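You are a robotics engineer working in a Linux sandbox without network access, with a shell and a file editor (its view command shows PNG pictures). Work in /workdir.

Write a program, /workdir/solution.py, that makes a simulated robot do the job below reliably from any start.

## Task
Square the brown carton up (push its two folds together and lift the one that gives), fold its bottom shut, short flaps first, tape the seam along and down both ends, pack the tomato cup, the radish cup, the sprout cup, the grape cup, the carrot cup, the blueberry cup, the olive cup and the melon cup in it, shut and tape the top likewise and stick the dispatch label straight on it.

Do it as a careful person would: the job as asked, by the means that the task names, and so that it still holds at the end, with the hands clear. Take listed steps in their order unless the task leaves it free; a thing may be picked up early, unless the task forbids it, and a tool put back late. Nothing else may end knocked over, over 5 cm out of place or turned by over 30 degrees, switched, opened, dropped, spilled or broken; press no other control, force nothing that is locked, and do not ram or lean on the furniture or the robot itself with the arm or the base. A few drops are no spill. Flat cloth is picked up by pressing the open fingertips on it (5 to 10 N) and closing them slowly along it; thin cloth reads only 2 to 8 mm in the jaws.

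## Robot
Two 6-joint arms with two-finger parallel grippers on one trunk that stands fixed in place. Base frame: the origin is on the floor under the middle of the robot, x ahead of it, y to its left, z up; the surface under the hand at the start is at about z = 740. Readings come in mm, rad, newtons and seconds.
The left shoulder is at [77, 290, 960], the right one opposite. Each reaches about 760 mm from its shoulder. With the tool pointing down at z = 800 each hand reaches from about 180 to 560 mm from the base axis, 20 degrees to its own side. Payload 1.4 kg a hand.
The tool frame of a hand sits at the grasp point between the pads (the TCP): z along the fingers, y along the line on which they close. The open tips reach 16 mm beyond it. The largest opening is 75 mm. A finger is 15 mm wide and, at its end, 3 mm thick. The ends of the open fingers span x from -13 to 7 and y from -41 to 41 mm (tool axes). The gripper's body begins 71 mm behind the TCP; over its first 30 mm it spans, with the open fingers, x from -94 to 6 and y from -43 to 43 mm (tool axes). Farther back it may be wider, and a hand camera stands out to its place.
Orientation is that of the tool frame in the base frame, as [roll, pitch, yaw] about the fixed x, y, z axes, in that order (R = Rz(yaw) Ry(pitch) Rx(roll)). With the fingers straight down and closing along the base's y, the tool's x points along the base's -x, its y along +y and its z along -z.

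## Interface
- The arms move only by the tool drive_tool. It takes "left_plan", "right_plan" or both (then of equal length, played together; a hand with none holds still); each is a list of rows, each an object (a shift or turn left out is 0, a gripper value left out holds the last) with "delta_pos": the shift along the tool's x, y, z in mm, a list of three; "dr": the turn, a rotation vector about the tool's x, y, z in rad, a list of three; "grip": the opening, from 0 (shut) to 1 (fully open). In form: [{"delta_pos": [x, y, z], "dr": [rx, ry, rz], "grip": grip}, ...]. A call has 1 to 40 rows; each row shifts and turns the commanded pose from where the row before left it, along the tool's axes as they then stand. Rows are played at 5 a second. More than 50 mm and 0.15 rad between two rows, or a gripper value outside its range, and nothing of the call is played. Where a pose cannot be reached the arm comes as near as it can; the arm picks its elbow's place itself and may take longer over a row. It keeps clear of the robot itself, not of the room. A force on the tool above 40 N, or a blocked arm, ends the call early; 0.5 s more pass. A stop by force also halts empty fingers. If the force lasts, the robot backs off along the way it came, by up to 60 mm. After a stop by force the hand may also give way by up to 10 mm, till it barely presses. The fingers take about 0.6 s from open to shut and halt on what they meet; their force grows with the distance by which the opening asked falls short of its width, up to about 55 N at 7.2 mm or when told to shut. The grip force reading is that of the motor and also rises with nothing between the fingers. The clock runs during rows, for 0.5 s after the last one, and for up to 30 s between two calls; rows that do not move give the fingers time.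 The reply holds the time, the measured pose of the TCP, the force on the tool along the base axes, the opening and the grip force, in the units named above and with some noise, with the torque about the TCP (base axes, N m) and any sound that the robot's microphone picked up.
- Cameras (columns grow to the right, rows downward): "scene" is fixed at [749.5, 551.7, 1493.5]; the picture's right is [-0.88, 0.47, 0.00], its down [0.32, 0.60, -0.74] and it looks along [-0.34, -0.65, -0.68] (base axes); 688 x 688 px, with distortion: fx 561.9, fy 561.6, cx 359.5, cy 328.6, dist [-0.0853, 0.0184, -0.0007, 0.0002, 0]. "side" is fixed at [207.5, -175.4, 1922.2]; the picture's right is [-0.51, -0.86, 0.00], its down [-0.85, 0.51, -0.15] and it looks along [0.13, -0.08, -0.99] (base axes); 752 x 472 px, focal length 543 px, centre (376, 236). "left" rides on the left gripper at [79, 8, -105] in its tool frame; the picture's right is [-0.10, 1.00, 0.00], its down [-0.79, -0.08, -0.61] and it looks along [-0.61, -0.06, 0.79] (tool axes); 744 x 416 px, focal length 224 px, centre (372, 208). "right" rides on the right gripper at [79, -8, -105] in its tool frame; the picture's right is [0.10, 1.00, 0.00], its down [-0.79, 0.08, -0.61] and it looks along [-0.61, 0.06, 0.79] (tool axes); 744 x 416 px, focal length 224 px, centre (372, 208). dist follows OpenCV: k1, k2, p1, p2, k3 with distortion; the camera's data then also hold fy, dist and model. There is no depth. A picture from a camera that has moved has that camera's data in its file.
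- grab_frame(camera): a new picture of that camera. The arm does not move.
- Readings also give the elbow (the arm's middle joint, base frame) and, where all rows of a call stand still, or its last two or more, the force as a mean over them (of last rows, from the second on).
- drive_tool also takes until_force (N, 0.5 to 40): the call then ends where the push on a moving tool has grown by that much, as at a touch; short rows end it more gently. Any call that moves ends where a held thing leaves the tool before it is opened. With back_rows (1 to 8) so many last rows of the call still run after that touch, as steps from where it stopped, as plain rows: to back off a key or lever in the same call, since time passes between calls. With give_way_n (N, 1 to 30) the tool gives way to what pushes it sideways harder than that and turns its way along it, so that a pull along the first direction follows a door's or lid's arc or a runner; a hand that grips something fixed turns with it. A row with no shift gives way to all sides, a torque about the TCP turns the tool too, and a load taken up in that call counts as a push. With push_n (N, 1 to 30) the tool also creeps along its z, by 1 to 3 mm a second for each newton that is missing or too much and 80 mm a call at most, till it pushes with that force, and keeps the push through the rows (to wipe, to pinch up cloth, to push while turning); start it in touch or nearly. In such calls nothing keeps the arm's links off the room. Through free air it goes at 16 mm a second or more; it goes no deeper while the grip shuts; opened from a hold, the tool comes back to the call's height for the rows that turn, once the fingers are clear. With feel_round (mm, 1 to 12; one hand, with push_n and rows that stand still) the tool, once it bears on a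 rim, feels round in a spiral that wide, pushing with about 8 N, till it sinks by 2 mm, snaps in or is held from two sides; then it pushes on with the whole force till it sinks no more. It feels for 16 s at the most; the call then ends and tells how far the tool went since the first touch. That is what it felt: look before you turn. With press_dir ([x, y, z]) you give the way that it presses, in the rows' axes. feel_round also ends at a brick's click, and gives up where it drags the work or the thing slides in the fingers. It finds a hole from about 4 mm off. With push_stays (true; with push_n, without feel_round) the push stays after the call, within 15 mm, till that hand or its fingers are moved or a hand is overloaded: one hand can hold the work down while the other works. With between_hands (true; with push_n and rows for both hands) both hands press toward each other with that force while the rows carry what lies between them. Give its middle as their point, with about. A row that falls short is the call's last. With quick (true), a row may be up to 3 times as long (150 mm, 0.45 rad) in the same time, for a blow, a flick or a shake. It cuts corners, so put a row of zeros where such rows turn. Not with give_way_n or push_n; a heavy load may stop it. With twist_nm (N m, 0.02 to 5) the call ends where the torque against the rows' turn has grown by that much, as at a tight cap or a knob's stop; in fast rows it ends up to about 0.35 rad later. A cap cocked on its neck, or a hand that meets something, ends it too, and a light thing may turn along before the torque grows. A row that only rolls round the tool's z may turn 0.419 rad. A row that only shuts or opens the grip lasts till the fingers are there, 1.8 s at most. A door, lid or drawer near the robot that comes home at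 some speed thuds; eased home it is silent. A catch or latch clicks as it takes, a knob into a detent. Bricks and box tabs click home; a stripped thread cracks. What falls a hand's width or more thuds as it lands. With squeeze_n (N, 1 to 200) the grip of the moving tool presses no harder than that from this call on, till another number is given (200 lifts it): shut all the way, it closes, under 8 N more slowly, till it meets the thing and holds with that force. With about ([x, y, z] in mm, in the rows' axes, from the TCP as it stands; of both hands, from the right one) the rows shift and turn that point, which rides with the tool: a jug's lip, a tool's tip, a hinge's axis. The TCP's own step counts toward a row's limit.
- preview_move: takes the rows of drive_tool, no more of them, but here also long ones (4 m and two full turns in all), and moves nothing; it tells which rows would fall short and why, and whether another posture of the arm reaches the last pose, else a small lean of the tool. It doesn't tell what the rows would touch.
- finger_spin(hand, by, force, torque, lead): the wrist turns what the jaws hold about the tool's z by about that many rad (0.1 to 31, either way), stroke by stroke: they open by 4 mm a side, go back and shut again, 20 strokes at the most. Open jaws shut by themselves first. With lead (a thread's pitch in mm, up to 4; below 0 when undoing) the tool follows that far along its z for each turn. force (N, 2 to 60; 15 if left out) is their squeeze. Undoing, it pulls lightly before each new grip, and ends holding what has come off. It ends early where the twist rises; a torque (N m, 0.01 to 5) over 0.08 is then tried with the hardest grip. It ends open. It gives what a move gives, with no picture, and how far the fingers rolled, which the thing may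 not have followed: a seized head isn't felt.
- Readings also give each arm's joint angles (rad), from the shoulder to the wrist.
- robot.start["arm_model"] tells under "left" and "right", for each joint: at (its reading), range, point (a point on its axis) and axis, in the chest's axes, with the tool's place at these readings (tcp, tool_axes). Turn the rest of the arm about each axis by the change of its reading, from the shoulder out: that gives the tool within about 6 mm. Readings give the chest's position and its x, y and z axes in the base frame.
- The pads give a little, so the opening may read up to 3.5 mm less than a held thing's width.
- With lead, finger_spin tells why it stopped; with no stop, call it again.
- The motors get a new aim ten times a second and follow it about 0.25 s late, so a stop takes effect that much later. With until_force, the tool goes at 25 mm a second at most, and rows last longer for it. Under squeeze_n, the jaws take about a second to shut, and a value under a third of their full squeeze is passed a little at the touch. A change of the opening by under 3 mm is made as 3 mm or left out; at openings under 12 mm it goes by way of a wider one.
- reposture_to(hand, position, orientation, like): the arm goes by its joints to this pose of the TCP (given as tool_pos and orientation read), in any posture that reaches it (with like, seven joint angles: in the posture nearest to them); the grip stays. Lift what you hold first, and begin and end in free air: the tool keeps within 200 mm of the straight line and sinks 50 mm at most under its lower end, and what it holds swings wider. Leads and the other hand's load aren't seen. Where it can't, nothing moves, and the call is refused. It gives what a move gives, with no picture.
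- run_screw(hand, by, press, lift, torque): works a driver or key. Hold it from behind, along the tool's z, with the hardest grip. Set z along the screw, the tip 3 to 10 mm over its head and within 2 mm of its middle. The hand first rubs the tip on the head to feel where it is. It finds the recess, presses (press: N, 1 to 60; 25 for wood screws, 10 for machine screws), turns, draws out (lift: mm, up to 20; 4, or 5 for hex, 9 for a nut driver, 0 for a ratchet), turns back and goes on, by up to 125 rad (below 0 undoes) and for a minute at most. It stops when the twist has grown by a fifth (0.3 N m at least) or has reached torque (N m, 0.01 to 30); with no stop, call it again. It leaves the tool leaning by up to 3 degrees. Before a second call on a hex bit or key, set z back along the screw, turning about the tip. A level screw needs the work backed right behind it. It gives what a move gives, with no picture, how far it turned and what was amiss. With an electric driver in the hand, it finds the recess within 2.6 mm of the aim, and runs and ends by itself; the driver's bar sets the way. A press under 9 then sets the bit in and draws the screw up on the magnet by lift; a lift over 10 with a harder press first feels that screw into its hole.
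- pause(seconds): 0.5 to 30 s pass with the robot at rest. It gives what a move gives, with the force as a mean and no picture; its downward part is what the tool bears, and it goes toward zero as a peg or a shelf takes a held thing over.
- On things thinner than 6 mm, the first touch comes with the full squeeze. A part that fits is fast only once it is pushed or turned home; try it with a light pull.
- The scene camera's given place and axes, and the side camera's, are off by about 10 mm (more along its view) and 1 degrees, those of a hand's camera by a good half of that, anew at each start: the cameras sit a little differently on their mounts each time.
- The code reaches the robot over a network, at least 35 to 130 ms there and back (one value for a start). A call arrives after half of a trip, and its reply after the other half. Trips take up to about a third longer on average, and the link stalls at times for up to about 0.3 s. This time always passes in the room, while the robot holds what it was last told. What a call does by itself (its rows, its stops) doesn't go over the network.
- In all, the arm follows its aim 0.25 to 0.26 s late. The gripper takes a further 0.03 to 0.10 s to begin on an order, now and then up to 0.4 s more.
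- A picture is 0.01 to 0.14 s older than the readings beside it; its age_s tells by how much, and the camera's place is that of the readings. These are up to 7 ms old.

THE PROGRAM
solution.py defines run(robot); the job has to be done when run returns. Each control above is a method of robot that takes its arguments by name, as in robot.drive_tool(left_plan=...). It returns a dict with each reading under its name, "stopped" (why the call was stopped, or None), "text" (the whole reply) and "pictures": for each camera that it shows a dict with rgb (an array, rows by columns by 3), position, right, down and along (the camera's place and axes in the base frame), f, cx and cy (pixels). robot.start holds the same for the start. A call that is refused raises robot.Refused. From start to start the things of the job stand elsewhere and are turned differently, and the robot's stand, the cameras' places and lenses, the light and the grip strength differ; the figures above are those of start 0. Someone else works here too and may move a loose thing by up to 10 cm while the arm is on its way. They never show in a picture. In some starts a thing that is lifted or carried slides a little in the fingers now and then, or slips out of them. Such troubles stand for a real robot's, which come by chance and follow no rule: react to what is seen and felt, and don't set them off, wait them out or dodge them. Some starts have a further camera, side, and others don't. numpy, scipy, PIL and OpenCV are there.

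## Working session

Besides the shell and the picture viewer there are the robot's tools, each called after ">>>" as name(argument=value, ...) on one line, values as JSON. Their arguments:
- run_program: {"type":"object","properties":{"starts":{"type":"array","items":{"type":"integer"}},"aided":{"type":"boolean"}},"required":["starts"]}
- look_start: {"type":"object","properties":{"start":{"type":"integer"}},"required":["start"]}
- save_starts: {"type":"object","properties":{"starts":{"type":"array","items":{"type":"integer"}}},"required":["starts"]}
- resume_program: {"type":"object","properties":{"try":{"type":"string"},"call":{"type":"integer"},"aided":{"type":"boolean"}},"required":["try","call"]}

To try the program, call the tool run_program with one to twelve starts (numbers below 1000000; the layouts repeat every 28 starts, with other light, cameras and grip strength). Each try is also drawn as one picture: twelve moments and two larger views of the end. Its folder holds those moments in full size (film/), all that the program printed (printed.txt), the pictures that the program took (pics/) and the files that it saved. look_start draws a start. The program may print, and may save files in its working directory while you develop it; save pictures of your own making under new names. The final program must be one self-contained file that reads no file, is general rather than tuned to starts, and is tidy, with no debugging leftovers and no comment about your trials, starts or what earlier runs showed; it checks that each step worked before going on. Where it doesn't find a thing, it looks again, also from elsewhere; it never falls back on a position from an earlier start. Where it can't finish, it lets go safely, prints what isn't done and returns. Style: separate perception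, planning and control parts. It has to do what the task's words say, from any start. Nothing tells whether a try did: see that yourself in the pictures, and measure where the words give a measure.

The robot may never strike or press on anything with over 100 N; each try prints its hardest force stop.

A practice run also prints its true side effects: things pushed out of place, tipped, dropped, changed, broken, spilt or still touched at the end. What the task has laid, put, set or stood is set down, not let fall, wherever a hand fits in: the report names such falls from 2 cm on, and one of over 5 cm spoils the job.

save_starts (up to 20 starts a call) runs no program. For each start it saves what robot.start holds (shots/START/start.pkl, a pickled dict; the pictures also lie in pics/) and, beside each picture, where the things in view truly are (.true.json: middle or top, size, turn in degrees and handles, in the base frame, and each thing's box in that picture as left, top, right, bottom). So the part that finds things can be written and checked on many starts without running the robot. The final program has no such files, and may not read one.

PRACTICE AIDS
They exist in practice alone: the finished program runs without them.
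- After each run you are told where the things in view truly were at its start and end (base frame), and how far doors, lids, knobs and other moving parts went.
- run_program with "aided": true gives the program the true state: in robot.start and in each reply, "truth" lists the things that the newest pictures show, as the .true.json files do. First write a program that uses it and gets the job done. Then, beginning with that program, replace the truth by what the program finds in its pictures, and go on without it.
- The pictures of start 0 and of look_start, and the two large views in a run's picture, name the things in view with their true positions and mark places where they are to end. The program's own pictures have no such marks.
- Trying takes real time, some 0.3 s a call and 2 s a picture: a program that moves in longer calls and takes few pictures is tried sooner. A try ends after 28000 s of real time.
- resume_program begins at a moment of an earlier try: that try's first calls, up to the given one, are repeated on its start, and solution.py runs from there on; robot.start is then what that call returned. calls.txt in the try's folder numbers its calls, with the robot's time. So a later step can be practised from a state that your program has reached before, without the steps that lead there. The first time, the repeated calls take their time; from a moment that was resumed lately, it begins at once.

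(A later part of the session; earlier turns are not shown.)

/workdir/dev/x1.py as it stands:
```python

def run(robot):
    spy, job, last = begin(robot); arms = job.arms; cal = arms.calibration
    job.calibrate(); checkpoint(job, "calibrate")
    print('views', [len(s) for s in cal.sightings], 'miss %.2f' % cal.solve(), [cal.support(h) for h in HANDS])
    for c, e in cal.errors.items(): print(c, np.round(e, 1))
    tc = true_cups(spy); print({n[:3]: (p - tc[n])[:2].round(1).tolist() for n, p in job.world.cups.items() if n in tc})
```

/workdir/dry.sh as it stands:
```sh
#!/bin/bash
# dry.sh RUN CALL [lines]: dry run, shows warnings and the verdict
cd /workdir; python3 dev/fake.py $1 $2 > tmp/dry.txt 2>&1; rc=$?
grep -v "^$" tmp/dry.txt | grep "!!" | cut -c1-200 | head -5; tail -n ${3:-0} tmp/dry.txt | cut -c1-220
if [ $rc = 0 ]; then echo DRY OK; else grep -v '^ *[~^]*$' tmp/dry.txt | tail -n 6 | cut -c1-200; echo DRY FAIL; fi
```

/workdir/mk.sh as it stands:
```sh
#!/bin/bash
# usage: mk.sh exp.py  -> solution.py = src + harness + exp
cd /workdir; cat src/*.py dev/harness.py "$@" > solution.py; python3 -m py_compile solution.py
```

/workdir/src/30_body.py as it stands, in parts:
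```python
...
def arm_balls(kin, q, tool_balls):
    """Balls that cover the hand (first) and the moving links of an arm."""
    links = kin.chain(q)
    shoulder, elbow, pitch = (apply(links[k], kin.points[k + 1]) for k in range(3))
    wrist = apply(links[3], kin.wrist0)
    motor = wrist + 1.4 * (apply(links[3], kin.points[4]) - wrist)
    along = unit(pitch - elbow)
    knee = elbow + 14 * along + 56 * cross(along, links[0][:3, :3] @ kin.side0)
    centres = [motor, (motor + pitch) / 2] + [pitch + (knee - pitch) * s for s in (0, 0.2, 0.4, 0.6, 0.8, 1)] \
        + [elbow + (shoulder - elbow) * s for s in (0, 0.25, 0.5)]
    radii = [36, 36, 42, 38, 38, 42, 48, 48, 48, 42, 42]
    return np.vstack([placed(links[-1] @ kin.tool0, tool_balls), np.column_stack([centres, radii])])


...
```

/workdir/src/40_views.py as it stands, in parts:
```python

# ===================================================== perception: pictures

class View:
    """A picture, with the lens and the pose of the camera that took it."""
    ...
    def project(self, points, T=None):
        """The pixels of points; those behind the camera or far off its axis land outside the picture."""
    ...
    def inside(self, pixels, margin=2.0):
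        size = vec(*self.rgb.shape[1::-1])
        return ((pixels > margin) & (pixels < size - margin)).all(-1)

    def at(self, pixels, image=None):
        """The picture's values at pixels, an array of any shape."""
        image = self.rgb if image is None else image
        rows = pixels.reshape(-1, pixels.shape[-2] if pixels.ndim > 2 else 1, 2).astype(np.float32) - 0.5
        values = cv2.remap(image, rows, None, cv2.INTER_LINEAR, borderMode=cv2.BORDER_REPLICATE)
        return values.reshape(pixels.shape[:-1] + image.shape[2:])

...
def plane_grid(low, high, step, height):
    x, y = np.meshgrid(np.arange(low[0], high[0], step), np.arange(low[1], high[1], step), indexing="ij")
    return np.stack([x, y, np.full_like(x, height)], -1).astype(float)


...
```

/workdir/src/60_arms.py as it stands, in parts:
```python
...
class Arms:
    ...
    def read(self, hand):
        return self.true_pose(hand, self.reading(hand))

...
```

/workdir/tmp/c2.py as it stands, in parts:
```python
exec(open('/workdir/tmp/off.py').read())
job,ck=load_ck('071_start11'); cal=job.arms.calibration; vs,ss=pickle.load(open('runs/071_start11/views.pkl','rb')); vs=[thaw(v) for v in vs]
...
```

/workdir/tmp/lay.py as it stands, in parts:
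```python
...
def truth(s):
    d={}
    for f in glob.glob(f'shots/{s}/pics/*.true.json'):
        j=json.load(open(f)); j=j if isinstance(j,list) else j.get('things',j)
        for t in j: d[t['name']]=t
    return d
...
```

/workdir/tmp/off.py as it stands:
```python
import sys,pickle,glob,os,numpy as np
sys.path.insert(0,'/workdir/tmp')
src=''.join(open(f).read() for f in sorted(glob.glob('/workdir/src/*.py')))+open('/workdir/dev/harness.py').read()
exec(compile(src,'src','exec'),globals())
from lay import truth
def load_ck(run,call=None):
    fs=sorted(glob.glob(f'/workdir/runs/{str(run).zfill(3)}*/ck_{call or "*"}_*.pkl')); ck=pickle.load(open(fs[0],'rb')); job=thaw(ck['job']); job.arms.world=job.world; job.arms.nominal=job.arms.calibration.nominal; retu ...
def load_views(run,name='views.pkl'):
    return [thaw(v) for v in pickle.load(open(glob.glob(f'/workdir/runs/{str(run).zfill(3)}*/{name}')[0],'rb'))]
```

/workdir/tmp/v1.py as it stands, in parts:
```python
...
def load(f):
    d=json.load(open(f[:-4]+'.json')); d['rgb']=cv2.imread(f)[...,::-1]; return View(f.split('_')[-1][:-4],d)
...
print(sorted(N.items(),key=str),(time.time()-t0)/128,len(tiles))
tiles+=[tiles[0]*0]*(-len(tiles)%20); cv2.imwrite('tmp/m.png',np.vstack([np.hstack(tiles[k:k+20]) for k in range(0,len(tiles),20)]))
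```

```bash
cd /workdir && cat dev/plans.py dev/e8.py dev/e9.py dev/e14.py; sed -n '/^def move_cup/,/^def /p' dev/tools.py
```

```text
def tool_at(p, R, point=TIP):
    return pose(R, p - R @ point)


FLOOR = 745


def lowest(carton):
    return min(T[2, 3] - np.abs(T[2, :3]) @ half for group in carton.groups().values() for T, half, _ in group)


def set_down(carton):
    return carton.but(shifted(carton.T, Z * (TABLE - lowest(carton))))


def end_grip(hand, place, pitch, lean, out=0.0):
    """In the carton's frame: an open hand with both tips on an end wall."""
    inward = X if hand == "left" else -X
    way = vec(0, cosd(pitch), sind(pitch))
    R = axes_zx(inward * cosd(lean) + way * sind(lean), inward * sind(lean) - way * cosd(lean))
    return tool_at(vec(0, *place) - inward * (HALF_LENGTH + BOARD + out), R)


def carry_path(carton, goal, count=6, lift=20.0):
    """The carton's poses from where it stands to the goal, clear of the table."""
    path = [set_down(carton.but(blend(carton.T, goal, k / count))).T for k in range(count + 1)]
    return [path[0]] + [shifted(T, Z * lift) for T in path] + [path[-1]]


def plan_carry(kins, world, goal):
    """Where both hands press on the end walls to carry the carton to the goal: their poses in its frame."""
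    path = carry_path(world.carton, goal, 4)
    room = Room(world.groups()).without(*world.carton.groups())
    body = Room(world.carton.but(np.eye(4)).groups())
    balls = {hand: hand_balls(hand, FULL_OPENING) for hand in HANDS}

    def cost(hand, place, pitch, lean):
        grip, off = end_grip(hand, place, pitch, lean), end_grip(hand, place, pitch, lean, 25)
        worst = [1 - body.clearance(np.delete(placed(grip, balls[hand]), FINGER_ENDS, 0)) / 15]
        for T, local in [(path[0], off), (path[-1], off)] + [(T, grip) for T in path[2:-2] + [path[0], path[-1]]]:
            value, arm = strain(kins[hand], T @ local, room, balls[hand], want=20)
            if arm is not None:
                value = max(value, 1 - body.clearance(placed(inv(T), arm[len(balls[hand]):])) / 25,
                            1 - (np.delete(arm[:, 2] - arm[:, 3], FINGER_ENDS).min() - FLOOR) / 25)
            worst.append(value)
        return max(worst) + 0.1 * np.mean(worst)

    def total(p):
        both = [cost("left", p[:2], p[2], p[3]), cost("right", p[:2], p[4], p[5])]
        reach = max(abs(p[1]) + 41 * abs(cosd(pitch)) for pitch in (p[2], p[4]))
        return max(both) + 0.3 * sum(both) + max(0, max(abs(p[0]) + 41 * abs(sind(pitch)) for pitch in (p[2], p[4])) - 64) / 8 + max(0, reach - 44) / 15 + norm(p[:2]) / 100 + max(0, p[3] - 26, p[5] - 26) / 5

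    seeds = []
    for down in (20, 45, 70, 100, 130):
        way = world.carton.T[:3, :3].T @ (X * cosd(down) - Z * sind(down))
        pitch = math.degrees(math.atan2(way[2], way[1]))
        seeds += [(s, t, pitch, lean, pitch, lean) for s, t in ((0, 0), (35, 0), (-35, 0), (0, 25)) for lean in (15, 25)]
    p, value = minimise(total, seeds, (12, 6, 12, 7, 12, 7), rounds=20)
    return p, [cost("left", p[:2], p[2], p[3]), cost("right", p[:2], p[4], p[5])]


def camera_mount(hand):
    side = 1 if hand == "left" else -1
    return pose(axes_zx([-0.61, -0.06 * side, 0.79], [-0.10 * side, 1, 0]), CAMERA_IN_TOOL[hand])


def plan_view(kin, hand, room, tool_balls, points, eye, near=None, seed=1):
    """A tool pose from which the hand's camera, about at `eye`, has the points in the free part of its picture."""
    points, mount = np.atleast_2d(points), camera_mount(hand)
    span = norm(eye - points.mean(0))

    def cost(q):
        balls = arm_balls(kin, q, tool_balls)
        camera = kin.forward(q) @ mount
        local = apply(inv(camera), points)
        u, v = (local[:, :2] / np.maximum(local[:, 2:], 20)).T
        outside = max(0, np.abs(u).max() - 1.3) + max(0, v.max() + 0.2) + max(0, -0.8 - v.min())
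        tight = max(0, 1 - kin.margin(q) / 0.25) + 2 * max(0, 1 - room.clearance(balls) / 45)
        away = 0 if near is None else 0.04 * norm(q - near)
        return 3 * outside + 2 * tight + norm(camera[:3, 3] - eye) / span + 0.1 * abs(u.mean()) + away

    seeds = [kin.q0] + ([] if near is None else [near])
    look = unit(points.mean(0) - eye)
    for roll in range(0, 360, 30):
        R = turn(look, roll) @ axes_zx(look, cross(look, vec(0.3, 0.5, 0.8))) @ turn(X, -25)
        q = kin.inverse(pose(R, eye) @ inv(mount))
        if q is not None:
            seeds.append(np.clip(q, kin.low + 0.2, kin.high - 0.2))
    q, value = minimise(cost, seeds, [0.2] * 6, rounds=30, seed=seed)
    return kin.forward(q), value


def attitude(head, pitch, roll):
    """Tool axes: the fingers point toward `head` and `pitch` degrees down; with no roll they close level."""
    return turn(Z, head) @ turn(Y, pitch - 90) @ axes_zx(-Z, -X) @ turn(Z, roll)


def plan_stroke(kin, tool_balls, stops, skip=FINGERTIPS, want=20.0, extra=None, point=TIP, seed=1):
    """Tool poses that lead a point of the hand through the stops, each a place and the room at that moment.
    The hand turns evenly on the way; `extra` may add a cost for each pose. Also gives the worst strain."""
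    shares = np.linspace(0, 1, len(stops))

    def poses(p):
        return [tool_at(place, attitude(*(p[:3] + (2 * s - 1) * p[3:])), point) for (place, _), s in zip(stops, shares)]

    def strains(p):
        return [strain(kin, T, room, tool_balls, skip, want)[0] + (extra(k, T) if extra else 0)
                for k, (T, (_, room)) in enumerate(zip(poses(p), stops))]

    def cost(p):
        values = strains(p)
        return max(values) + 0.3 * np.mean(values) + norm(p[3:]) / 400 + abs(p[2]) / 1500

    home = bearing(stops[len(stops) // 2][0] - kin.base)
    seeds = [(home + head, pitch, roll, 0, 0, 0) for head in (-70, -35, 0, 35, 70) for pitch in (15, 40, 65, 85)
             for roll in (-90, -45, 0, 45, 90)]
    p, _ = minimise(cost, seeds, (15, 10, 20, 8, 8, 8), seed=seed)
    return poses(p), max(strains(p))


def flap_grip(carton, side, along, depth, slant, flip):
    """A tool pose with the pads on both faces of a flap, the fingers coming over its edge at a slant."""
    R = axes_zy(-Z * cosd(slant) + X * sind(slant), Y * flip)
    return carton.flap(side) @ pose(R, [along, 0, FLAP - depth])


def plan_flap_carry(kin, hand, world, room, goal):
    """A grip on the roof flap by which one hand can stand the carton up at the goal."""
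    path = carry_path(world.carton, goal, 4, 10)
    room = room.without(*world.carton.groups())
    local = world.carton.but(np.eye(4))
    body = Room(local.groups()).without("far flap")
    balls = hand_balls(hand, 24)

    def strains(p, flip):
        along, slant, first, last = p
        depth = 26
        values = [1 - (71 * cosd(slant) - 94 * abs(sind(slant)) - depth + 12) / 15 if slant * flip < 0 else
                  1 - (85 * cosd(slant) - 99 * abs(sind(slant)) - depth + 12) / 15]
        for k, T in enumerate(path):
            bend = first + (last - first) * min(1, max(0, (k - 1) / (len(path) - 3)))
            grip = flap_grip(local.but(far=bend), "far", along, depth, slant, flip)
            values.append(strain(kin, T @ grip, room, balls)[0])
            if k in (0, len(path) - 1):
                values += [1 - body.clearance(placed(grip, balls)) / 12,
                           strain(kin, T @ grip @ pose(None, -Z * 50), room, balls)[0]]
        return values

    results = []
    for flip in (1, -1):
        def cost(p):
            values = strains(p, flip)
            return max(values) + 0.2 * np.mean(values) + abs(p[0]) / 200 + abs(p[2]) / 100 + abs(p[3]) / 80
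        seeds = [(along, slant, -25, 20) for along in (-50, 0, 50) for slant in (-25, 0, 25)]
        p, value = minimise(cost, seeds, (15, 10, 8, 8), rounds=12)
        results.append((value, flip, p, strains(p, flip)))
    return min(results, key=lambda r: r[0])
def run(robot):
    g=Rig(robot)
    c,ex,ey=vec(435,65,740),-Y,X
    A=c-125*ex; B=c+125*ex; C=B+170*ex
    t=lambda p,tilt: tool(p,ex*sd(tilt)-Z*cd(tilt))
    def cr(p,tau,w,F=(0,0,0)):
        R=axes_zy(-ex*sd(tau)-Z*cd(tau),-ex)
        T=pose(R,p-R@vec(-3,-w/2,16))
        return g.kin['right'].loaded(T,F,p)
    g.verbose=False
    g.both([t(A-ex*10+Z*150,5)],[t(C+ex*12+Z*150,-5)],grips=(0,0))
    g.both([t(A-ex*10+Z*15,5),t(A-ex*10+Z*0,5)],[t(C+ex*12+Z*15,-5),t(C+ex*12+Z*0,-5)])
    g.verbose=True
    g.both([push(g,'left',t(A-ex*3,8),ex*5)],[push(g,'right',t(C+ex*3,-8),-ex*5)],step=5)
    for F,z in ((15,10),(28,15),(28,45)):
        g.both([push(g,'left',t(A+ex*3,8),ex*F)],[push(g,'right',t(C-ex*5+Z*z,-8),-ex*F)],step=5,tag='F%d'%F)
    angles(g)
    A0=A.copy()
    def arc(th,sh,tl,F):
        A=A0+ex*sh; B=A+250*ex
        P=B+(170 if th<35 and F>5 else 158)*(ex*cd(th)+Z*sd(th))
        g.both([push(g,'left',t(A+Z*(3 if th<50 and F>5 else 12),tl),ex*F)],[push(g,'right',t(P,-15 if F>5 else -35),-ex*F)],step=12,tag='th%d'%th)
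        return A,B
    for a in ((30,0,8,12),(45,20,10,10),(60,70,20,9),(75,120,25,8),(90,165,35,7),(105,165,40,6)):
        A,B=arc(*a)
    angles(g)
    for th in (80,55,30):
        arc(th,165,40,0)
    angles(g)
    g.move('right',shifted(g.aim['right'],ex*40),shifted(g.aim['right'],ex*50+Z*40),grip=None); angles(g)
    g.snap('side')
def run(robot):
    g=Rig(robot)
    c,ex,ey=vec(436,-95,740),-Y,X
    A=c-125*ex; B=c+125*ex
    t=lambda p,tilt: tool(p,ex*sd(tilt)-Z*cd(tilt))
    def cr(p,tau,w,F=(0,0,0)):
        R=axes_zy(-ex*sd(tau)-Z*cd(tau),-ex)@turn(Y,-20)
        T=pose(R,p-R@vec(-3,-w/2,16))
        return g.kin['right'].loaded(T,F,p)
    def on(th,r,tau,F=(0,0,0)): return cr(B+r*(ex*cd(th)+Z*sd(th)),tau,75,F)
    g.move('right',shifted(on(40,170,50),ex*30+Z*20),grip=1)
    g.move('right',on(40,145,50),step=15)
    def cradle(th,F,w=75):
        tau=min(45,(180-th)*0.45)
        a=w*sd(tau)/sd(th)
        return cr(B+(170-a)*(ex*cd(th)+Z*sd(th)),tau,w,F)
    for th in (55,70):
        g.move('right',on(th,130,48,-ex*2),step=12,tag='%d'%th)
    angles(g)
    g.move('right',cradle(85,-ex*2-Z*2),step=10,tag='85')
    g.move('right',cradle(97,-ex*2-Z*10),step=8,tag='97'); angles(g)
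    g.move('left',t(A-ex*30+Z*20,40),t(A-ex*190+Z*200,20))
    angles(g)
    for th,F in ((110,8),(125,5),(140,3),(150,3)):
        g.move('right',cradle(th,-ex*1.5-Z*F),step=10,tag='%d'%th); angles(g)
    g.move('right',*[cradle(th,Z*0) for th in (140,125,110,95)],step=15); angles(g)
    g.move('right',shifted(cradle(85,Z*0),Z*30+ex*30),shifted(cradle(85,Z*0),Z*70+ex*70),step=15); angles(g)
    g.snap('side')


def run(robot):
    spy,world,arms=setup(robot); spy.verbose=False
    scene37(spy,world); c=world.carton; h='right'
    goal=pose(turn(Z,-90),[390,20,874])
    arms.travel('left',down(vec(300,330,980),0))
    v,flip,p,s=plan_flap_carry(arms.kin[h],h,world,arms.room(h),goal); print(v,flip,p)
    along,slant,b0,b1=p
    local=c.but(np.eye(4))
    G=lambda T,b: T@flap_grip(local.but(far=b),'far',along,26,slant,flip)
    path=carry_path(c,goal,6,10)
    arms.travel(h,G(path[0],b0)@pose(None,-Z*55),grip=55)
    arms.move(h,G(path[0],b0),step=12); spy.angles('scene')
    arms.grip(h,0,2,squeeze_n=200); print(arms.opening(h),felt(arms,h)); spy.angles('scene')
    for k,T in enumerate(path[1:]):
        b=b0+(b1-b0)*min(1,max(0,(k-3)/3))
        arms.move(h,G(T,b),step=15,swing=0.08); print(k,round(b),arms.opening(h),felt(arms,h)); spy.angles('scene')
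    arms.grip(h,50); spy.angles('scene')
    arms.move(h,arms.aim[h]@pose(None,-Z*50)); spy.angles('scene','side'); carton_parts(spy)
def move_cup(spy, world, arms, hand, name, to, yaw=0):
    p = world.cups[name]
    arms.travel(hand, down(p + Z * 110, yaw), grip=75)
    arms.move(hand, down(p + Z * 42, yaw), step=15)
    arms.grip(hand, 0, squeeze_n=12); del world.cups[name]
    arms.move(hand, down(p + Z * 140, yaw), down(vec(*to, 880), yaw), down(vec(*to, 783), yaw), step=20)
    arms.grip(hand, 75); arms.move(hand, down(vec(*to, 870), yaw)); world.cups[name] = vec(*to, 740)


def peek(spy, arms, hand, points, eye):
```

```bash
cd /workdir && cat dev/e8.py | head -0; cat dev/lib2.py dev/e22.py dev/e26.py dev/e27.py dev/e28.py; sed -n '/^def run/,$p' dev/e19.py
```

```text
HOOK_KEYS = np.array([[0, 35, 11, 0, 56, 20], [45, 35, 11, 0, 56, 20], [60, 36, 8, 25, 44, 16], [90, 36, 0, 80, 14, 4],
                      [120, 28, 0, 90, 14, 0], [155, 16, 0, 90, 14, 0]], float)


def hook_pose(carton, hand, angle, off=0.0, radius=63.0):
    lean, tilt, roll, opening, aside = (np.interp(angle, HOOK_KEYS[:, 0], column) for column in HOOK_KEYS.T[1:])
    inward, away = -carton.wall(hand)[0][:3, 1], carton.T[:3, 1]
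    R = axes_zx((inward * sind(lean) - Z * cosd(lean)) * cosd(tilt) + away * sind(tilt), -away * cosd(roll) - inward * sind(roll))
    point = vec(0, opening / 2 if hand == "left" else -opening / 2, 15)
    F = carton.flap(hand, angle)
    place = apply(F, [-aside, BOARD / 2 + off, radius])
    return tool_at(place, R, point), place, -F[:3, 1], opening


def press_through(spy, arms, steps, F0, lo=2, hi=10, fixed=None, soft=True):
    """steps: list of {hand: (pose, place, normal, opening)}"""
    F=dict(F0) if isinstance(F0,dict) else {h:F0 for h in steps[0]}; fixed=fixed or {}
    for k,st in enumerate(steps):
      for rep in range(4):
        aim=lambda h,f: arms.kin[h].loaded(st[h][0],fixed[h] if h in fixed else st[h][2]*f,st[h][1])
        arms.both([[aim(h,F[h]*(0.5 if k==0 and soft else 1)) for h in HANDS]],step=8,swing=0.08,grips={h:st[h][3] for h in HANDS})
        s=''; worst=0
        for h in HANDS:
            T,place,n,_=st[h]; pt=apply(inv(T),place); d=place-apply(arms.read(h),pt)
            give=(apply(aim(h,1),pt)-place)@n
            s+=' %s F%.1f lag %.0f'%(h[0],F[h],d@n)
            if k and h not in fixed: F[h]=float(np.clip(F[h]+0.7*(d@n)/(give+0.4),lo,hi)); worst=max(worst,d@n)
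        if not spy.dry: print(k,s,end='')
        spy.angles('scene')
        kk=[t['now'] for n,t in spy.truth.items() if n.endswith('t wall')]
        if kk and abs(kk[0]-90)>25: raise Trouble('collapse')
        if worst<5: break
    return F


def check(arms, steps, carts, skip=FINGER_ENDS):
    for st,c in zip(steps,carts):
        if min(arms.kin[h].slack(st[h][0]) for h in HANDS)<-5: print('unreach',[(st[h][0][:3,3],arms.kin[h].slack(st[h][0])) for h in HANDS]); continue
        b={h:arm_balls(arms.kin[h],arms.kin[h].inverse(st[h][0]),hand_balls(h,st[h][3])) for h in HANDS}
        g=room_with(arms,'left',c).groups
        print('   ',[why(arms.kin[h],st[h][0],Room(g),hand_balls(h,st[h][3]),skip) for h in HANDS],round(ball_gap(b['left'],b['right'])))


def fold_short(spy,world,arms,angles,hold):
    c=world.carton
    steps=[{h:hook_pose(c,h,a) for h in HANDS} for a in angles]
    if spy.dry: check(arms,steps,[c.but(left=a,right=a) for a in angles])
    for h in HANDS: arms.travel(h,hook_pose(c,h,0,30,70)[0],grip=56)
    press_through(spy,arms,steps,5)
    arms.state=spy.pause(seconds=hold)
    arms.both([[st[h][0] for h in HANDS] for st,a in list(zip(steps,angles))[-2::-1] if a>=90],step=15)
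    arms.both([[shifted(steps[angles.index(90)][h][0],Z*z+c.T[:3,0]*s*x) for h,s in zip(HANDS,(-1,1))] for z,x in ((30,10),(70,70))]); spy.angles('scene')


def long_pose(carton, hand, side, angle, off=0.0, radius=68.0, aside=0.0):
    """Closed fingers that come from the hand's own side; the far flap is drawn by their flat side."""
    inward, away = -carton.wall(hand)[0][:3, 1], carton.T[:3, 1]
    lean, tilt = (np.interp(angle, [45, 90], [40, 33]), np.interp(angle, [0, 60], [14, 6])) if side == "far" else (36, 30)
    R = axes_zx((inward * sind(lean) - Z * cosd(lean)) * cosd(tilt) + away * sind(tilt), -away - inward * np.interp(angle, [36, 64, 78, 90], [0, 0.7, 2, 20]) if side == "far" else -inward * 0.3 - away)
    F = carton.flap(side, angle)
    place, normal = apply(F, [0, BOARD / 2 + off, radius]) - inward * aside, F[:3, 1]
    up = F[:3, :3].T @ R @ vec(0.06, 0, -1)
    point = vec(3, 0, 14)
    if up[1] < 0:
        point, place = point + vec(0.06, 0, -1) * (FLAP - radius) / up[2], place + F[:3, 2] * (FLAP - radius)
        normal = F[:3, :3] @ unit([0, up[2], -up[1]])
    return tool_at(place, R, point), place, -normal, 0


def gun_at(p, d, beta):
    u = -(d * cosd(beta) + Z * sind(beta))
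    v = -d * sind(beta) + Z * cosd(beta)
    R = np.column_stack([u, v, cross(u, v)])
    return pose(R, p - R @ ROLLER)


def gun_grasp(kind, gam, at, w=0):
    return pose(axes_zy(-Z * cosd(gam) + X * sind(gam), Y if kind == "P" else -Y), [at, 0, w])


def hold_pose(c, lean=58, up=0.0):
    ex=c.T[:3,0]
    R=axes_zx(ex*sind(lean)-Z*cosd(lean),Z)
    place=apply(c.T,[-123,0,HALF_HEIGHT+2+up])
    return tool_at(place,R,vec(-31,0,-12)),place


def flat_pose(c, side, angle, alpha, head, lateral, up=0.0, opening=34.0, s=42.0, flip=1):
    """The back of the lower finger, tilted by alpha toward the way of folding, lies on the flap's edge."""
    fold = -c.wall(side)[0][:3, 1]
    n = -Z * cosd(alpha) + fold * sind(alpha)
    t = heading(head); t = unit(t - n * (t @ n))
    R = axes_zy(t * cosd(18) + n * sind(18), n * flip)
    place = apply(c.flap(side, angle), [0, 2, FLAP]) + c.T[:3, 0] * lateral + Z * up
    return tool_at(place, R, vec(-3 - 0.25 * s, flip * (opening / 2 + 3 + 0.33 * s), 16 - s)), place, n, opening


def gun_truth(spy):
    t = spy.truth["red tape gun"]
    return pose(turn(Z, t["yaw"]), t["handles"][0])


def flat_fold(spy,arms,c,side,keys,head,lat,back=()):
    h='left'; K=arms.kin[h]
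    arms.travel(h,flat_pose(c,side,0,keys[0][1],head,lat,30,flip=-1)[0],grip=34)
    for a,al,F in keys:
        T,p,n,_=flat_pose(c,side,a,al,head,lat,8 if a<40 else 0,flip=-1)
        arms.move(h,K.loaded(T,n*F,p),step=8,swing=0.08)
    spy.angles('scene')
    if back:
        arms.state=spy.pause(seconds=6)
        arms.move(h,*[flat_pose(c,side,a,al,head,lat,up,flip=-1)[0] for a,al,up in back],step=12); spy.angles('scene')


def fetch_gun(spy,world,arms):
    h='right'; G0=world.gun; world.gun=None
    P=gun_grasp('P',0,10,0); Q=gun_grasp('Q',0,40,0)
    arms.travel(h,shifted(G0@P,Z*120),grip=52); arms.move(h,G0@P); arms.grip(h,0,2,squeeze_n=200)
    G1=pose(turn(Z,52),[310,-425,769])
    arms.move(h,shifted(G0@P,Z*40),shifted(G1@P,Z*40),G1@P,step=15); arms.grip(h,52,2)
    arms.move(h,shifted(G1@P,Z*110)); spy.grab_frame('right')
    if not spy.dry: G1=gun_truth(spy); print(G1[:3,3],bearing(G1[:3,0]))
    return G1


def take_gun(spy,world,arms,G1):
    h='right'; Q=gun_grasp('Q',0,40,0)
    arms.travel(h,shifted(G1@Q,Z*110)); arms.move(h,G1@Q); arms.grip(h,0,2); print(arms.opening(h))
    arms.move(h,shifted(G1@Q,Z*100),step=15); arms.load[h]=placed(inv(Q),GUN_BALLS)
    return Q


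def roller_path(c, Q, K):
    """s: way along the tape from the right top edge (negative down the wall)."""
    ex = c.T[:3, 0]; top, end = HALF_HEIGHT + 2, HALF_LENGTH + BOARD
    def at(kind, s, beta, F=0.0, off=0.0):
        if kind == 'right': p, n = vec(end, 0, top - s), X
        elif kind == 'rc': p, n = vec(end, 0, top), X * cosd(s) + Z * sind(s)
        elif kind == 'top': p, n = vec(s, 0, top), Z
        elif kind == 'lc': p, n = vec(-end, 0, top), Z * cosd(s) - X * sind(s)
        else: p, n = vec(-end, 0, top - s), -X
        p, n = apply(c.T, p + n * (ROLLER_RADIUS + off)), c.T[:3, :3] @ n
        return K.loaded(gun_at(p, -ex, beta) @ Q, -n * F, p), p
    return at


def gun_true(t, guess):
    from scipy.optimize import least_squares
    def G(p): return pose(rot(p[3:]) @ guess[:3, :3], guess[:3, 3] + p[:3])
    def res(p):
        g = G(p); u = g[:3, 0]
        return np.r_[g[:3, 3] - t['handles'][0], apply(g, [93.2, 17.5, 0]) - t['centre'], wrap(bearing(u) - t['yaw']) * min(1, norm(u[:2]) * 3 + 0.2),
                     math.degrees(math.acos(g[2, 2])) - t['tilt'], p[3:] * 3]
    return G(least_squares(res, np.zeros(6), x_scale=[1, 1, 1, .01, .01, .01]).x)


class Taper:
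    def __init__(self,spy,world,arms,c):
        self.spy,self.arms,self.c=spy,arms,c; self.Q=gun_grasp('Q',0,40,0); self.K=arms.kin['right']; self.off=vec(0,0,0)
        arms.load['right']=placed(inv(self.Q),GUN_BALLS)
    def aim(self,kind,s,beta,F=0.0,off=0.0):
        at=roller_path(self.c,self.Q,self.K); T0,p=at(kind,s,beta,0,off); T1,p1=at(kind,s,beta,0,off+1)
        return self.K.loaded(shifted(T0,-self.off),(p-p1)*F,p)
    def go(self,kind,s,beta,F=0.0,off=0.0,snap=(),step=8,via=()):
        spy,arms,c=self.spy,self.arms,self.c
        arms.move('right',*[self.aim(*k) for k in list(via)+[(kind,s,beta,F,off)]],step=step,swing=0.06)
        G0=arms.read('right')@inv(self.Q); spy.truth.pop('red tape gun',None)
        spy.truth={k:v for k,v in spy.truth.items() if 'carton' not in k}
        for cam in ('scene',)+tuple(snap): spy.grab_frame(cam)
        if spy.dry: return
        t=spy.truth.get('red tape gun'); k=spy.truth.get('brown carton')
        if t and k:
            G=gun_true(t,G0); self.off=apply(G,ROLLER)-apply(G0,ROLLER)
            self.c=c=c.but(pose(turn(Z,k['yaw']),vec(*k['centre'])+heading(k['yaw']+90)*87))
            print((kind,s,beta,F),'true',apply(inv(c.T),apply(G,ROLLER)),'b%.0f'%math.degrees(math.atan2(-G[2,0],G[2,1])),'felt',felt(arms,'right',apply(inv(self.Q),ROLLER)),k['centre'][:2],[v['now'] for n,v in spy.truth.items() if 'bottom' in n and ('back' in n or 'front' in n)])




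def plan_brace(arms,c,poses):
    kin=arms.kin; lb=hand_balls('left',0); room=Room(arms.world.groups())
    R=np.vstack([arm_balls(kin['right'],kin['right'].inverse(T),arms.tool_balls('right',22)) for T in poses])
    def P(p): return tool_at(apply(c.T,[p[3],p[4],52]),attitude(*p[:3]))
    def cost(p,show=False):
        T=P(p); q=kin['left'].inverse(T)
        if q is None: return 9+norm(T[:3,3]-kin['left'].base)/100
        B=arm_balls(kin['left'],q,lb); v=(kin['left'].margin(q),ball_gap(B,R),room.clearance(np.delete(B,FINGER_ENDS,0)))
        if show: return v
        return max(1-v[0]/0.35,1-v[1]/60,1-v[2]/12)+max(0,abs(p[3])-105)/10+max(0,abs(p[4])-70)/10+max(0,65-p[1])/40
    p,v=minimise(cost,[(h,pi,r,x,40) for h in (-90,-45,0) for pi in (60,85) for r in (-60,0,60) for x in (-90,0)],(15,8,20,20,15),rounds=20)
    print('brace',p.round(),np.round(cost(p,True),1))
    return P(p)

def run(robot):
    spy,world,arms=setup(robot); spy.verbose=False
    scene43(spy,world); c=world.carton=world.carton.but(left=95,right=95); ex=c.T[:3,0]
    G1=fetch_gun(spy,world,arms)
    arms.travel('right',down(vec(250,-430,950),0))
    T=c.T@end_grip('left',(0,-20),-50,25,15); arms.travel('left',T,grip=75); arms.move('left',shifted(T,ex*110),step=8); arms.move('left',shifted(T,ex*80))
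    if spy.dry: c=world.carton=c.but(shifted(c.T,ex*95))
    else: scene43(spy,world); c=world.carton=world.carton.but(left=95,right=95)
    world.gun=None
    flat_fold(spy,arms,c,'near',[(0,16,3),(8,16,8),(20,15,10),(35,12,9),(50,8,8),(65,2,8),(78,-4,8),(90,-6,10)],-35,-65,[(78,-4,0),(60,0,0),(50,3,15),(50,3,70)])
    c=world.carton=c.but(near=50)
    flat_fold(spy,arms,c,'far',[(0,18,3),(8,18,8),(20,17,10),(35,15,9),(50,12,8),(65,7,11),(78,3,15),(90,0,18)],-35,-65)
    if not spy.dry: scene43(spy,world)
    c=world.carton=world.carton.but(left=95,right=95,near=90,far=90); world.gun=None; h='right'; K=arms.kin[h]
    Q=take_gun(spy,world,arms,G1)
    d=-c.T[:3,0]
    if spy.dry:
        for x,z,bs in ((143,-5,(80,90,100,110,120,130)),(0,64,(30,50,70,90)),(-143,-30,(0,15,30,45,60))):
            for b in bs: print(x,z,b,why(K,gun_at(apply(c.T,[x,0,z]),d,b)@Q,Room(world.groups()),arms.tool_balls(h,22),[45,46]))
    arms.travel(h,gun_at(apply(c.T,[175,0,-5]),d,100)@Q); spy.angles('scene','side','right','left')
    print(spy.truth.get('red tape gun'))

def run(robot):
    spy,world,arms=setup(robot); spy.verbose=False
    scene43(spy,world); c=world.carton=world.carton.but(left=95,right=95,near=90,far=90); world.gun=None
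    arms.aim.update(logged_aim(59,43))
    arms.move('left',shifted(arms.aim['left'],-Z*10),step=5)
    t=Taper(spy,world,arms,c); go=t.go
    go('right',70,115,0,12); go('right',70,115,0,4); go('right',70,115,6); go('right',35,115,6,step=5); go('right',3,115,6,step=5)
    go('right',-2,115,0,0,step=6); go('top',135,115,0,8,via=[('rc',30,115,0,6)],step=5); go('top',115,115,0,6,step=5); go('top',115,115,1,0,step=4)
    go('top',113,115,8,step=5); go('top',90,105,8,step=5)
    go('top',60,85,9,step=5,snap=['side'])
    if not spy.dry and apply(inv(t.c.T),apply(arms.read('right')@inv(t.Q),ROLLER)+t.off)[0]>100: return
    arms.move('left',shifted(arms.read('left'),Z*15),shifted(arms.read('left'),Z*50+Y*150),step=12)
    peek(spy,arms,'left',apply(c.T,[[129,0,50],[0,0,50]]),apply(c.T,[-150,190,260]))
    go('top',0,65,9,step=6); go('top',-50,50,9,step=6); go('top',-110,25,9,step=6,snap=['left','side'])
    if spy.dry: print(t.c.T[:3,3],[(s,b,round(t.K.slack(t.aim('left',s,b,F)),2)) for s in (0,60) for b in (15,25,35,60) for F in (0,7)])
    B=plan_brace(arms,t.c,[arms.read('right'),t.aim('left',0,25),t.aim('left',60,25)])
    arms.travel('left',shifted(B,Z*25),grip=0); spy.angles('scene','side')

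def run(robot):
    spy,world,arms=setup(robot); spy.verbose=False
    scene43(spy,world); c=world.carton=world.carton.but(left=95,right=95,near=90,far=90); world.gun=None
    arms.aim.update(logged_aim(65,25))
    t=Taper(spy,world,arms,c); go=t.go; t.off=vec(-10,0,-5)
    go('top',60,85,9,step=5)
    arms.move('left',shifted(arms.read('left'),Z*15),shifted(arms.read('left'),Z*50+Y*150),step=12)
    arms.travel('left',down(vec(300,520,1000),30),grip=0)
    go('top',0,65,9,step=6); go('top',-50,50,9,step=6); go('top',-90,35,9,step=6); go('top',-115,25,9,step=6,snap=['side'])
    B=plan_brace(arms,t.c,[arms.read('right'),t.aim('left',0,25),t.aim('left',60,25)])
    arms.travel('left',shifted(B,Z*25),grip=0); spy.angles('scene','side')

def run(robot):
    spy,world,arms=setup(robot); spy.verbose=False
    scene43(spy,world); c=world.carton=world.carton.but(left=95,right=95,near=90,far=90); world.gun=None
    arms.aim.update(logged_aim(66,15))
    t=Taper(spy,world,arms,c); go=t.go; t.off=vec(-10,0,-5)
    B=shifted(arms.aim['left'],-Z*27)
    arms.move('left',B,arms.kin['left'].loaded(B,-Z*25,apply(B,TIP)),step=6); print(arms.force('left'),arms.read('left')[:3,3]-B[:3,3])
    go('top',-118,25,9,step=6); go('top',-122,25,0,2,step=6); go('left',5,25,0,5,via=[('lc',45,25,0,5)],step=5); go('left',10,25,1,0,step=5)
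    go('left',10,25,6,step=5); go('left',40,25,6,step=5); go('left',68,25,6,step=5,snap=['side'])
    go('left',68,40,4,step=5); go('left',68,55,3,step=5); go('left',68,65,2,step=5); go('left',68,65,0,20,step=8);  go('left',40,65,0,50,step=8); go('left',-30,65,0,50,step=8)
def run(robot):
    spy,world,arms=setup(robot); spy.verbose=False
    arms.move('right',arms.aim['right']@pose(None,-Z*35)); scene43(spy,world); c=world.carton=world.carton.but(skew=88)
    fold_short(spy,world,arms,[0,15,30,45,60,75,90,105,120,135,148],12)
    scene43(spy,world); c=world.carton=world.carton.but(left=88,right=88,skew=90 if spy.dry else None)
    print(c.T[:3,3],bearing(c.T[:3,0]),c.skew)
    fold_long(spy,world,arms)
    spy.grab_frame('side')
```

>>> run_program(starts=[5], aided=true)

```text
start 5: the program ran to its end; ended at 13 s after 6 calls; force stops 0; side effects: none; picture: runs/072_start5/film.png
truly, at the start (base frame, mm): brown carton middle [366.0, 56.0, 742.0], turned -105.0 degrees; tomato cup middle [211.0, 199.0, 770.0], turned -89.0 degrees; brown carton inside top [326.0, 67.0, 828.0], turned -105.0 degrees; radish cup middle [240.0, -665.0, 770.0], turned -138.0 degrees; sprout cup middle [317.0, 260.0, 770.0], turned 127.0 degrees; grape cup middle [232.0, 356.0, 770.0], turned 128.0 degrees; carrot cup middle [565.0, -40.0, 770.0], turned -180.0 degrees; blueberry cup middle [604.0, 282.0, 770.0], turned 138.0 degrees; olive cup middle [500.0, 235.0, 770.0], turned 29.0 degrees; melon cup middle [632.0, 164.0, 770.0], turned 107.0 degrees; dispatch label middle [388.0, -623.0, 815.0], turned -72.0 degrees; brown carton back wall middle [322.0, -108.0, 752.0], turned to 178.0 degrees (shut 90.0, open 0.0); brown carton right wall middle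 [311.0, -147.0, 745.0], turned to 2.0 degrees (shut 90.0, open 0.0); brown carton back bottom flap middle [234.0, -84.0, 752.0], turned to 0.0 degrees (shut 90.0, open 0.0); brown carton back top flap middle [410.0, -131.0, 752.0], turned to 0.0 degrees (shut 90.0, open 0.0); brown carton right bottom flap middle [227.0, -124.0, 745.0], turned to -0.0 degrees (shut 90.0, open 0.0)
truly, at the end (base frame, mm): brown carton middle [366.0, 56.0, 742.0], turned -105.0 degrees; tomato cup middle [211.0, 199.0, 770.0], turned -89.0 degrees; brown carton inside top [326.0, 67.0, 828.0], turned -105.0 degrees; radish cup middle [240.0, -665.0, 770.0], turned -138.0 degrees; sprout cup middle [317.0, 260.0, 770.0], turned 127.0 degrees; grape cup middle [232.0, 356.0, 770.0], turned 128.0 degrees; carrot cup middle [565.0, -40.0, 770.0], turned -180.0 degrees; blueberry cup middle [604.0, 282.0, 770.0], turned 138.0 degrees; olive cup middle [500.0, 235.0, 770.0], turned 29.0 degrees; melon cup middle [632.0, 164.0, 770.0], turned 107.0 degrees; dispatch label middle [388.0, -623.0, 815.0], turned -72.0 degrees; label feeder middle [413.0, -615.0, 777.0], turned -72.0 degrees; red tape gun middle [354.0, -441.0, 769.0], turned 10.0 degrees
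truly, parts that move: brown carton back wall turns from 90 (shut) to 0 (open) degrees: 178 at the start, 178 to 178 on the way, 178 at the end; brown carton right wall turns from 90 (shut) to 0 (open) degrees: 2 at the start, 2 to 2 on the way, 2 at the end; brown carton back bottom flap turns from 90 (shut) to 0 (open) degrees: 0 at the start, 0 to 0 on the way, 0 at the end; brown carton back top flap turns from 90 (shut) to 0 (open) degrees: 0 at the start, 0 to 0 on the way, 0 at the end; brown carton right bottom flap turns from 90 (shut) to 0 (open) degrees: -0 at the start, -0 to -0 on the way, -0 at the end
== calibrate done: call 6, t 13
views [4, 8] miss 0.01 [0, 0]
left [ 0.   0.2  0.   0.   0.   0.   0.  -0.8  0.   0.   0.   0.   0.   0.   0.   0.   0.   0.   0. ]
right [ 0.   0.2  0.   0.   0.   0.   0.  -0.8  0.   0.   0.   0.   0.   0.   0.   0.   0.   0.   0. ]
scene [ 0.2 -0.3 -0.3  0.6  2.4 -1.7]
side [-0.6 -0.1  0.5 -1.   2.1  1.8]
{'spr': [13.9, -5.2], 'car': [14.6, -6.6], 'rad': [8.9, -8.5], 'mel': [15.3, -6.7], 'oli': [14.8, -5.4], 'gra': [14.6, -5.2], 'tom': [13.7, -4.3], 'blu': [16.1, -5.7]}
```

```bash
cd /workdir && sed -i 's/for s in (0, 0.25, 0.5)\]/for s in (0, 0.15, 0.3)]/' src/30_body.py && ./mk.sh dev/x1.py && ./dry.sh start 5 7 | cut -c1-150; cat tmp/lay.py | head -20
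```

```text
== calibrate done: call 44, t 88
views [5, 8, 0, 0, 0, 0, 0, 0, 0, 0, 0, 0, 0, 0, 0, 0, 0, 0, 0, 0, 0] miss 0.07 [0, 0]
left [ 0.   0.2  0.   0.   0.   0.   0.  -0.8  0.   0.   0.   0.   0.   0.   0.   0.   0.   0.   0. ]
right [ 0.   0.2  0.   0.   0.   0.   0.  -0.8  0.   0.   0.   0.   0.   0.   0.   0.   0.   0.   0. ]
scene [ 0.3 -0.3 -0.4  0.5  2.7 -0.6]
side [-0.6 -0.1  0.5 -1.   1.9  0.9]
{'spr': [14.8, -4.3], 'car': [15.5, -5.8], 'tom': [14.1, -3.2], 'mel': [16.3, -5.6], 'rad': [9.7, -8.0], 'oli': [15.7, -4.3], 'gra': [15.0, -3.9], 'bl
DRY OK
exec(open('dev/kin.py').read())
import json,glob
def truth(s):
    d={}
    for f in glob.glob(f'shots/{s}/pics/*.true.json'):
        j=json.load(open(f)); j=j if isinstance(j,list) else j.get('things',j)
        for t in j: d[t['name']]=t
    return d
if __name__=='__main__':
  S=0.26; W,H=int(1560*S),int(1000*S)
  out=np.full((H*7,W*4,3),255,np.uint8)
  for s in range(28):
    d=truth(s); im=out[s//4*H:(s//4+1)*H,s%4*W:(s%4+1)*W]
    P=lambda p:(int((780-p[1])*S),int((950-p[0])*S))
    def poly(c,yaw,pts,col):
        cv2.polylines(im,[np.array([P(vec(*c)+heading(yaw)*a+heading(yaw+90)*b) for a,b in pts],np.int32)],True,col,1,cv2.LINE_AA)
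    rect=lambda a0,a1,b0,b1:[(a0,b0),(a1,b0),(a1,b1),(a0,b1)]
    poly((410,0,0),-90,rect(-129,129,-89,89),(0,200,0)); poly((0,0,0),0,rect(-50,120,-400,400),(150,150,150))
    cv2.rectangle(im,(0,0),(W-1,H-1),(200,200,200)); cv2.putText(im,str(s),(4,14),0,.5,(0,0,0))
    for n,t in d.items():
```

```bash
cd /workdir && cat > tmp/l2.py <<'E'
exec(open('/workdir/tmp/off.py').read())
from PIL import Image
S=4.0; tiles=[]
for s in range(28):
    st=pickle.load(open(f'shots/{s}/start.pkl','rb')); g=plane_grid((50,-800),(900,650),S,740)[::-1,::-1]
    im=np.zeros(g.shape,np.float32)
    for c in ('scene','side'):
        if c in st['pictures']:
            v=View(c,st['pictures'][c]); px=v.project(g); m=v.inside(px); im[m]=v.at(px)[m]
    im=np.clip(im*1.15,0,255).astype(np.uint8).copy()
    P=lambda p:(int((650-p[1])/S),int((900-p[0])/S))
    cv2.rectangle(im,P((489,49)),P((311,-209)),(0,255,0),1)
    for n,t in truth(s).items():
        if n.endswith(' cup'): cv2.circle(im,P(t['centre']),7,(0,255,255),1)
    cv2.putText(im,str(s),(3,14),0,.5,(255,255,0),2); tiles.append(im)
Image.fromarray(np.vstack([np.hstack(tiles[k:k+4]) for k in range(0,28,4)])).save('tmp/m.png')
E
python3 tmp/l2.py
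```

```text
(no output)
```

>>> run_program(starts=[5], aided=true)

```text
start 5: the program ran to its end; ended at 101 s after 45 calls; force stops 0; side effects: none; picture: runs/073_start5/film.png
truly, at the start (base frame, mm): brown carton middle [366.0, 56.0, 742.0], turned -105.0 degrees; tomato cup middle [211.0, 199.0, 770.0], turned -89.0 degrees; brown carton inside top [326.0, 67.0, 828.0], turned -105.0 degrees; radish cup middle [240.0, -665.0, 770.0], turned -138.0 degrees; sprout cup middle [317.0, 260.0, 770.0], turned 127.0 degrees; grape cup middle [232.0, 356.0, 770.0], turned 128.0 degrees; carrot cup middle [565.0, -40.0, 770.0], turned -180.0 degrees; blueberry cup middle [604.0, 282.0, 770.0], turned 138.0 degrees; olive cup middle [500.0, 235.0, 770.0], turned 29.0 degrees; melon cup middle [632.0, 164.0, 770.0], turned 107.0 degrees; dispatch label middle [388.0, -623.0, 815.0], turned -72.0 degrees; brown carton back wall middle [322.0, -108.0, 752.0], turned to 178.0 degrees (shut 90.0, open 0.0); brown carton right wall middle [311.0, -147.0, 745.0], turned to 2.0 degrees (shut 90.0, open 0.0); brown carton back bottom flap middle [234.0, -84.0, 752.0], turned to 0.0 degrees (shut 90.0, open 0.0); brown carton back top flap middle [410.0, -131.0, 752.0], turned to 0.0 degrees (shut 90.0, open 0.0); brown carton right bottom flap middle [227.0, -124.0, 745.0], turned to -0.0 degrees (shut 90.0, open 0.0)
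truly, at the end (base frame, mm): brown carton middle [366.0, 56.0, 742.0], turned -105.0 degrees; tomato cup middle [211.0, 199.0, 770.0], turned -89.0 degrees; brown carton inside top [326.0, 67.0, 828.0], turned -105.0 degrees; radish cup middle [240.0, -665.0, 770.0], turned -138.0 degrees; sprout cup middle [317.0, 260.0, 770.0], turned 127.0 degrees; grape cup middle [232.0, 356.0, 770.0], turned 128.0 degrees; carrot cup middle [565.0, -40.0, 770.0], turned -180.0 degrees; blueberry cup middle [604.0, 282.0, 770.0], turned 138.0 degrees; olive cup middle [500.0, 235.0, 770.0], turned 29.0 degrees; melon cup middle [632.0, 164.0, 770.0], turned 107.0 degrees; dispatch label middle [388.0, -623.0, 815.0], turned -72.0 degrees; red tape gun middle [354.0, -441.0, 769.0], turned 10.0 degrees; label feeder middle [413.0, -615.0, 777.0], turned -72.0 degrees
truly, parts that move: brown carton back wall turns from 90 (shut) to 0 (open) degrees: 178 at the start, 178 to 178 on the way, 178 at the end; brown carton right wall turns from 90 (shut) to 0 (open) degrees: 2 at the start, 2 to 2 on the way, 2 at the end; brown carton back bottom flap turns from 90 (shut) to 0 (open) degrees: 0 at the start, 0 to 0 on the way, 0 at the end; brown carton back top flap turns from 90 (shut) to 0 (open) degrees: 0 at the start, 0 to 0 on the way, 0 at the end; brown carton right bottom flap turns from 90 (shut) to 0 (open) degrees: -0 at the start, -0 to -0 on the way, -0 at the end; brown carton left top flap turns from 90 (shut) to 0 (open) degrees: 0 at the start, 0 to 0 on the way, 0 at the end; brown carton left wall turns from 90 (shut) to 0 (open) degrees: 2 at the start, 2 to 2 on the way, 2 at the end; brown carton left bottom flap turns from 90 (shut) to 0 (open) degrees: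 0 at the start, 0 to 0 on the way, 0 at the end
== calibrate done: call 45, t 101
views [4, 8, 5, 5, 5, 4, 3, 6, 3, 6, 6, 5, 6, 3, 5, 4, 2, 3, 1, 1, 1] miss 0.28 [36, 37]
left [ 0.5 -0.1 -0.2  3.   2.5 -5.9 -0.1 -0.6 -0.1  0.1 -0.4 -0.   0.   0.1  0.   0.2 -1.6 -2.5  1.4]
right [-0.1 -0.1 -0.4 -3.  -0.1  1.3 -0.1 -0.8  0.2 -0.1 -1.2 -0.2  0.1 -0.4 -0.2 -0.2  0.  -4.3 -5.8]
scene [ 0.4 -0.7 -0.5 -5.9  5.2  7.5]
side [-1.   0.3  0.1  0.1  1.5  2.9]
{'spr': [-0.9, -1.3], 'car': [-1.4, -0.5], 'rad': [-0.5, -1.6], 'mel': [-1.5, -1.1], 'oli': [-1.1, -0.8], 'gra': [-0.5, -1.6], 'tom': [-0.6, -1.3], 'blu': [-1.0, -0.8]}
```

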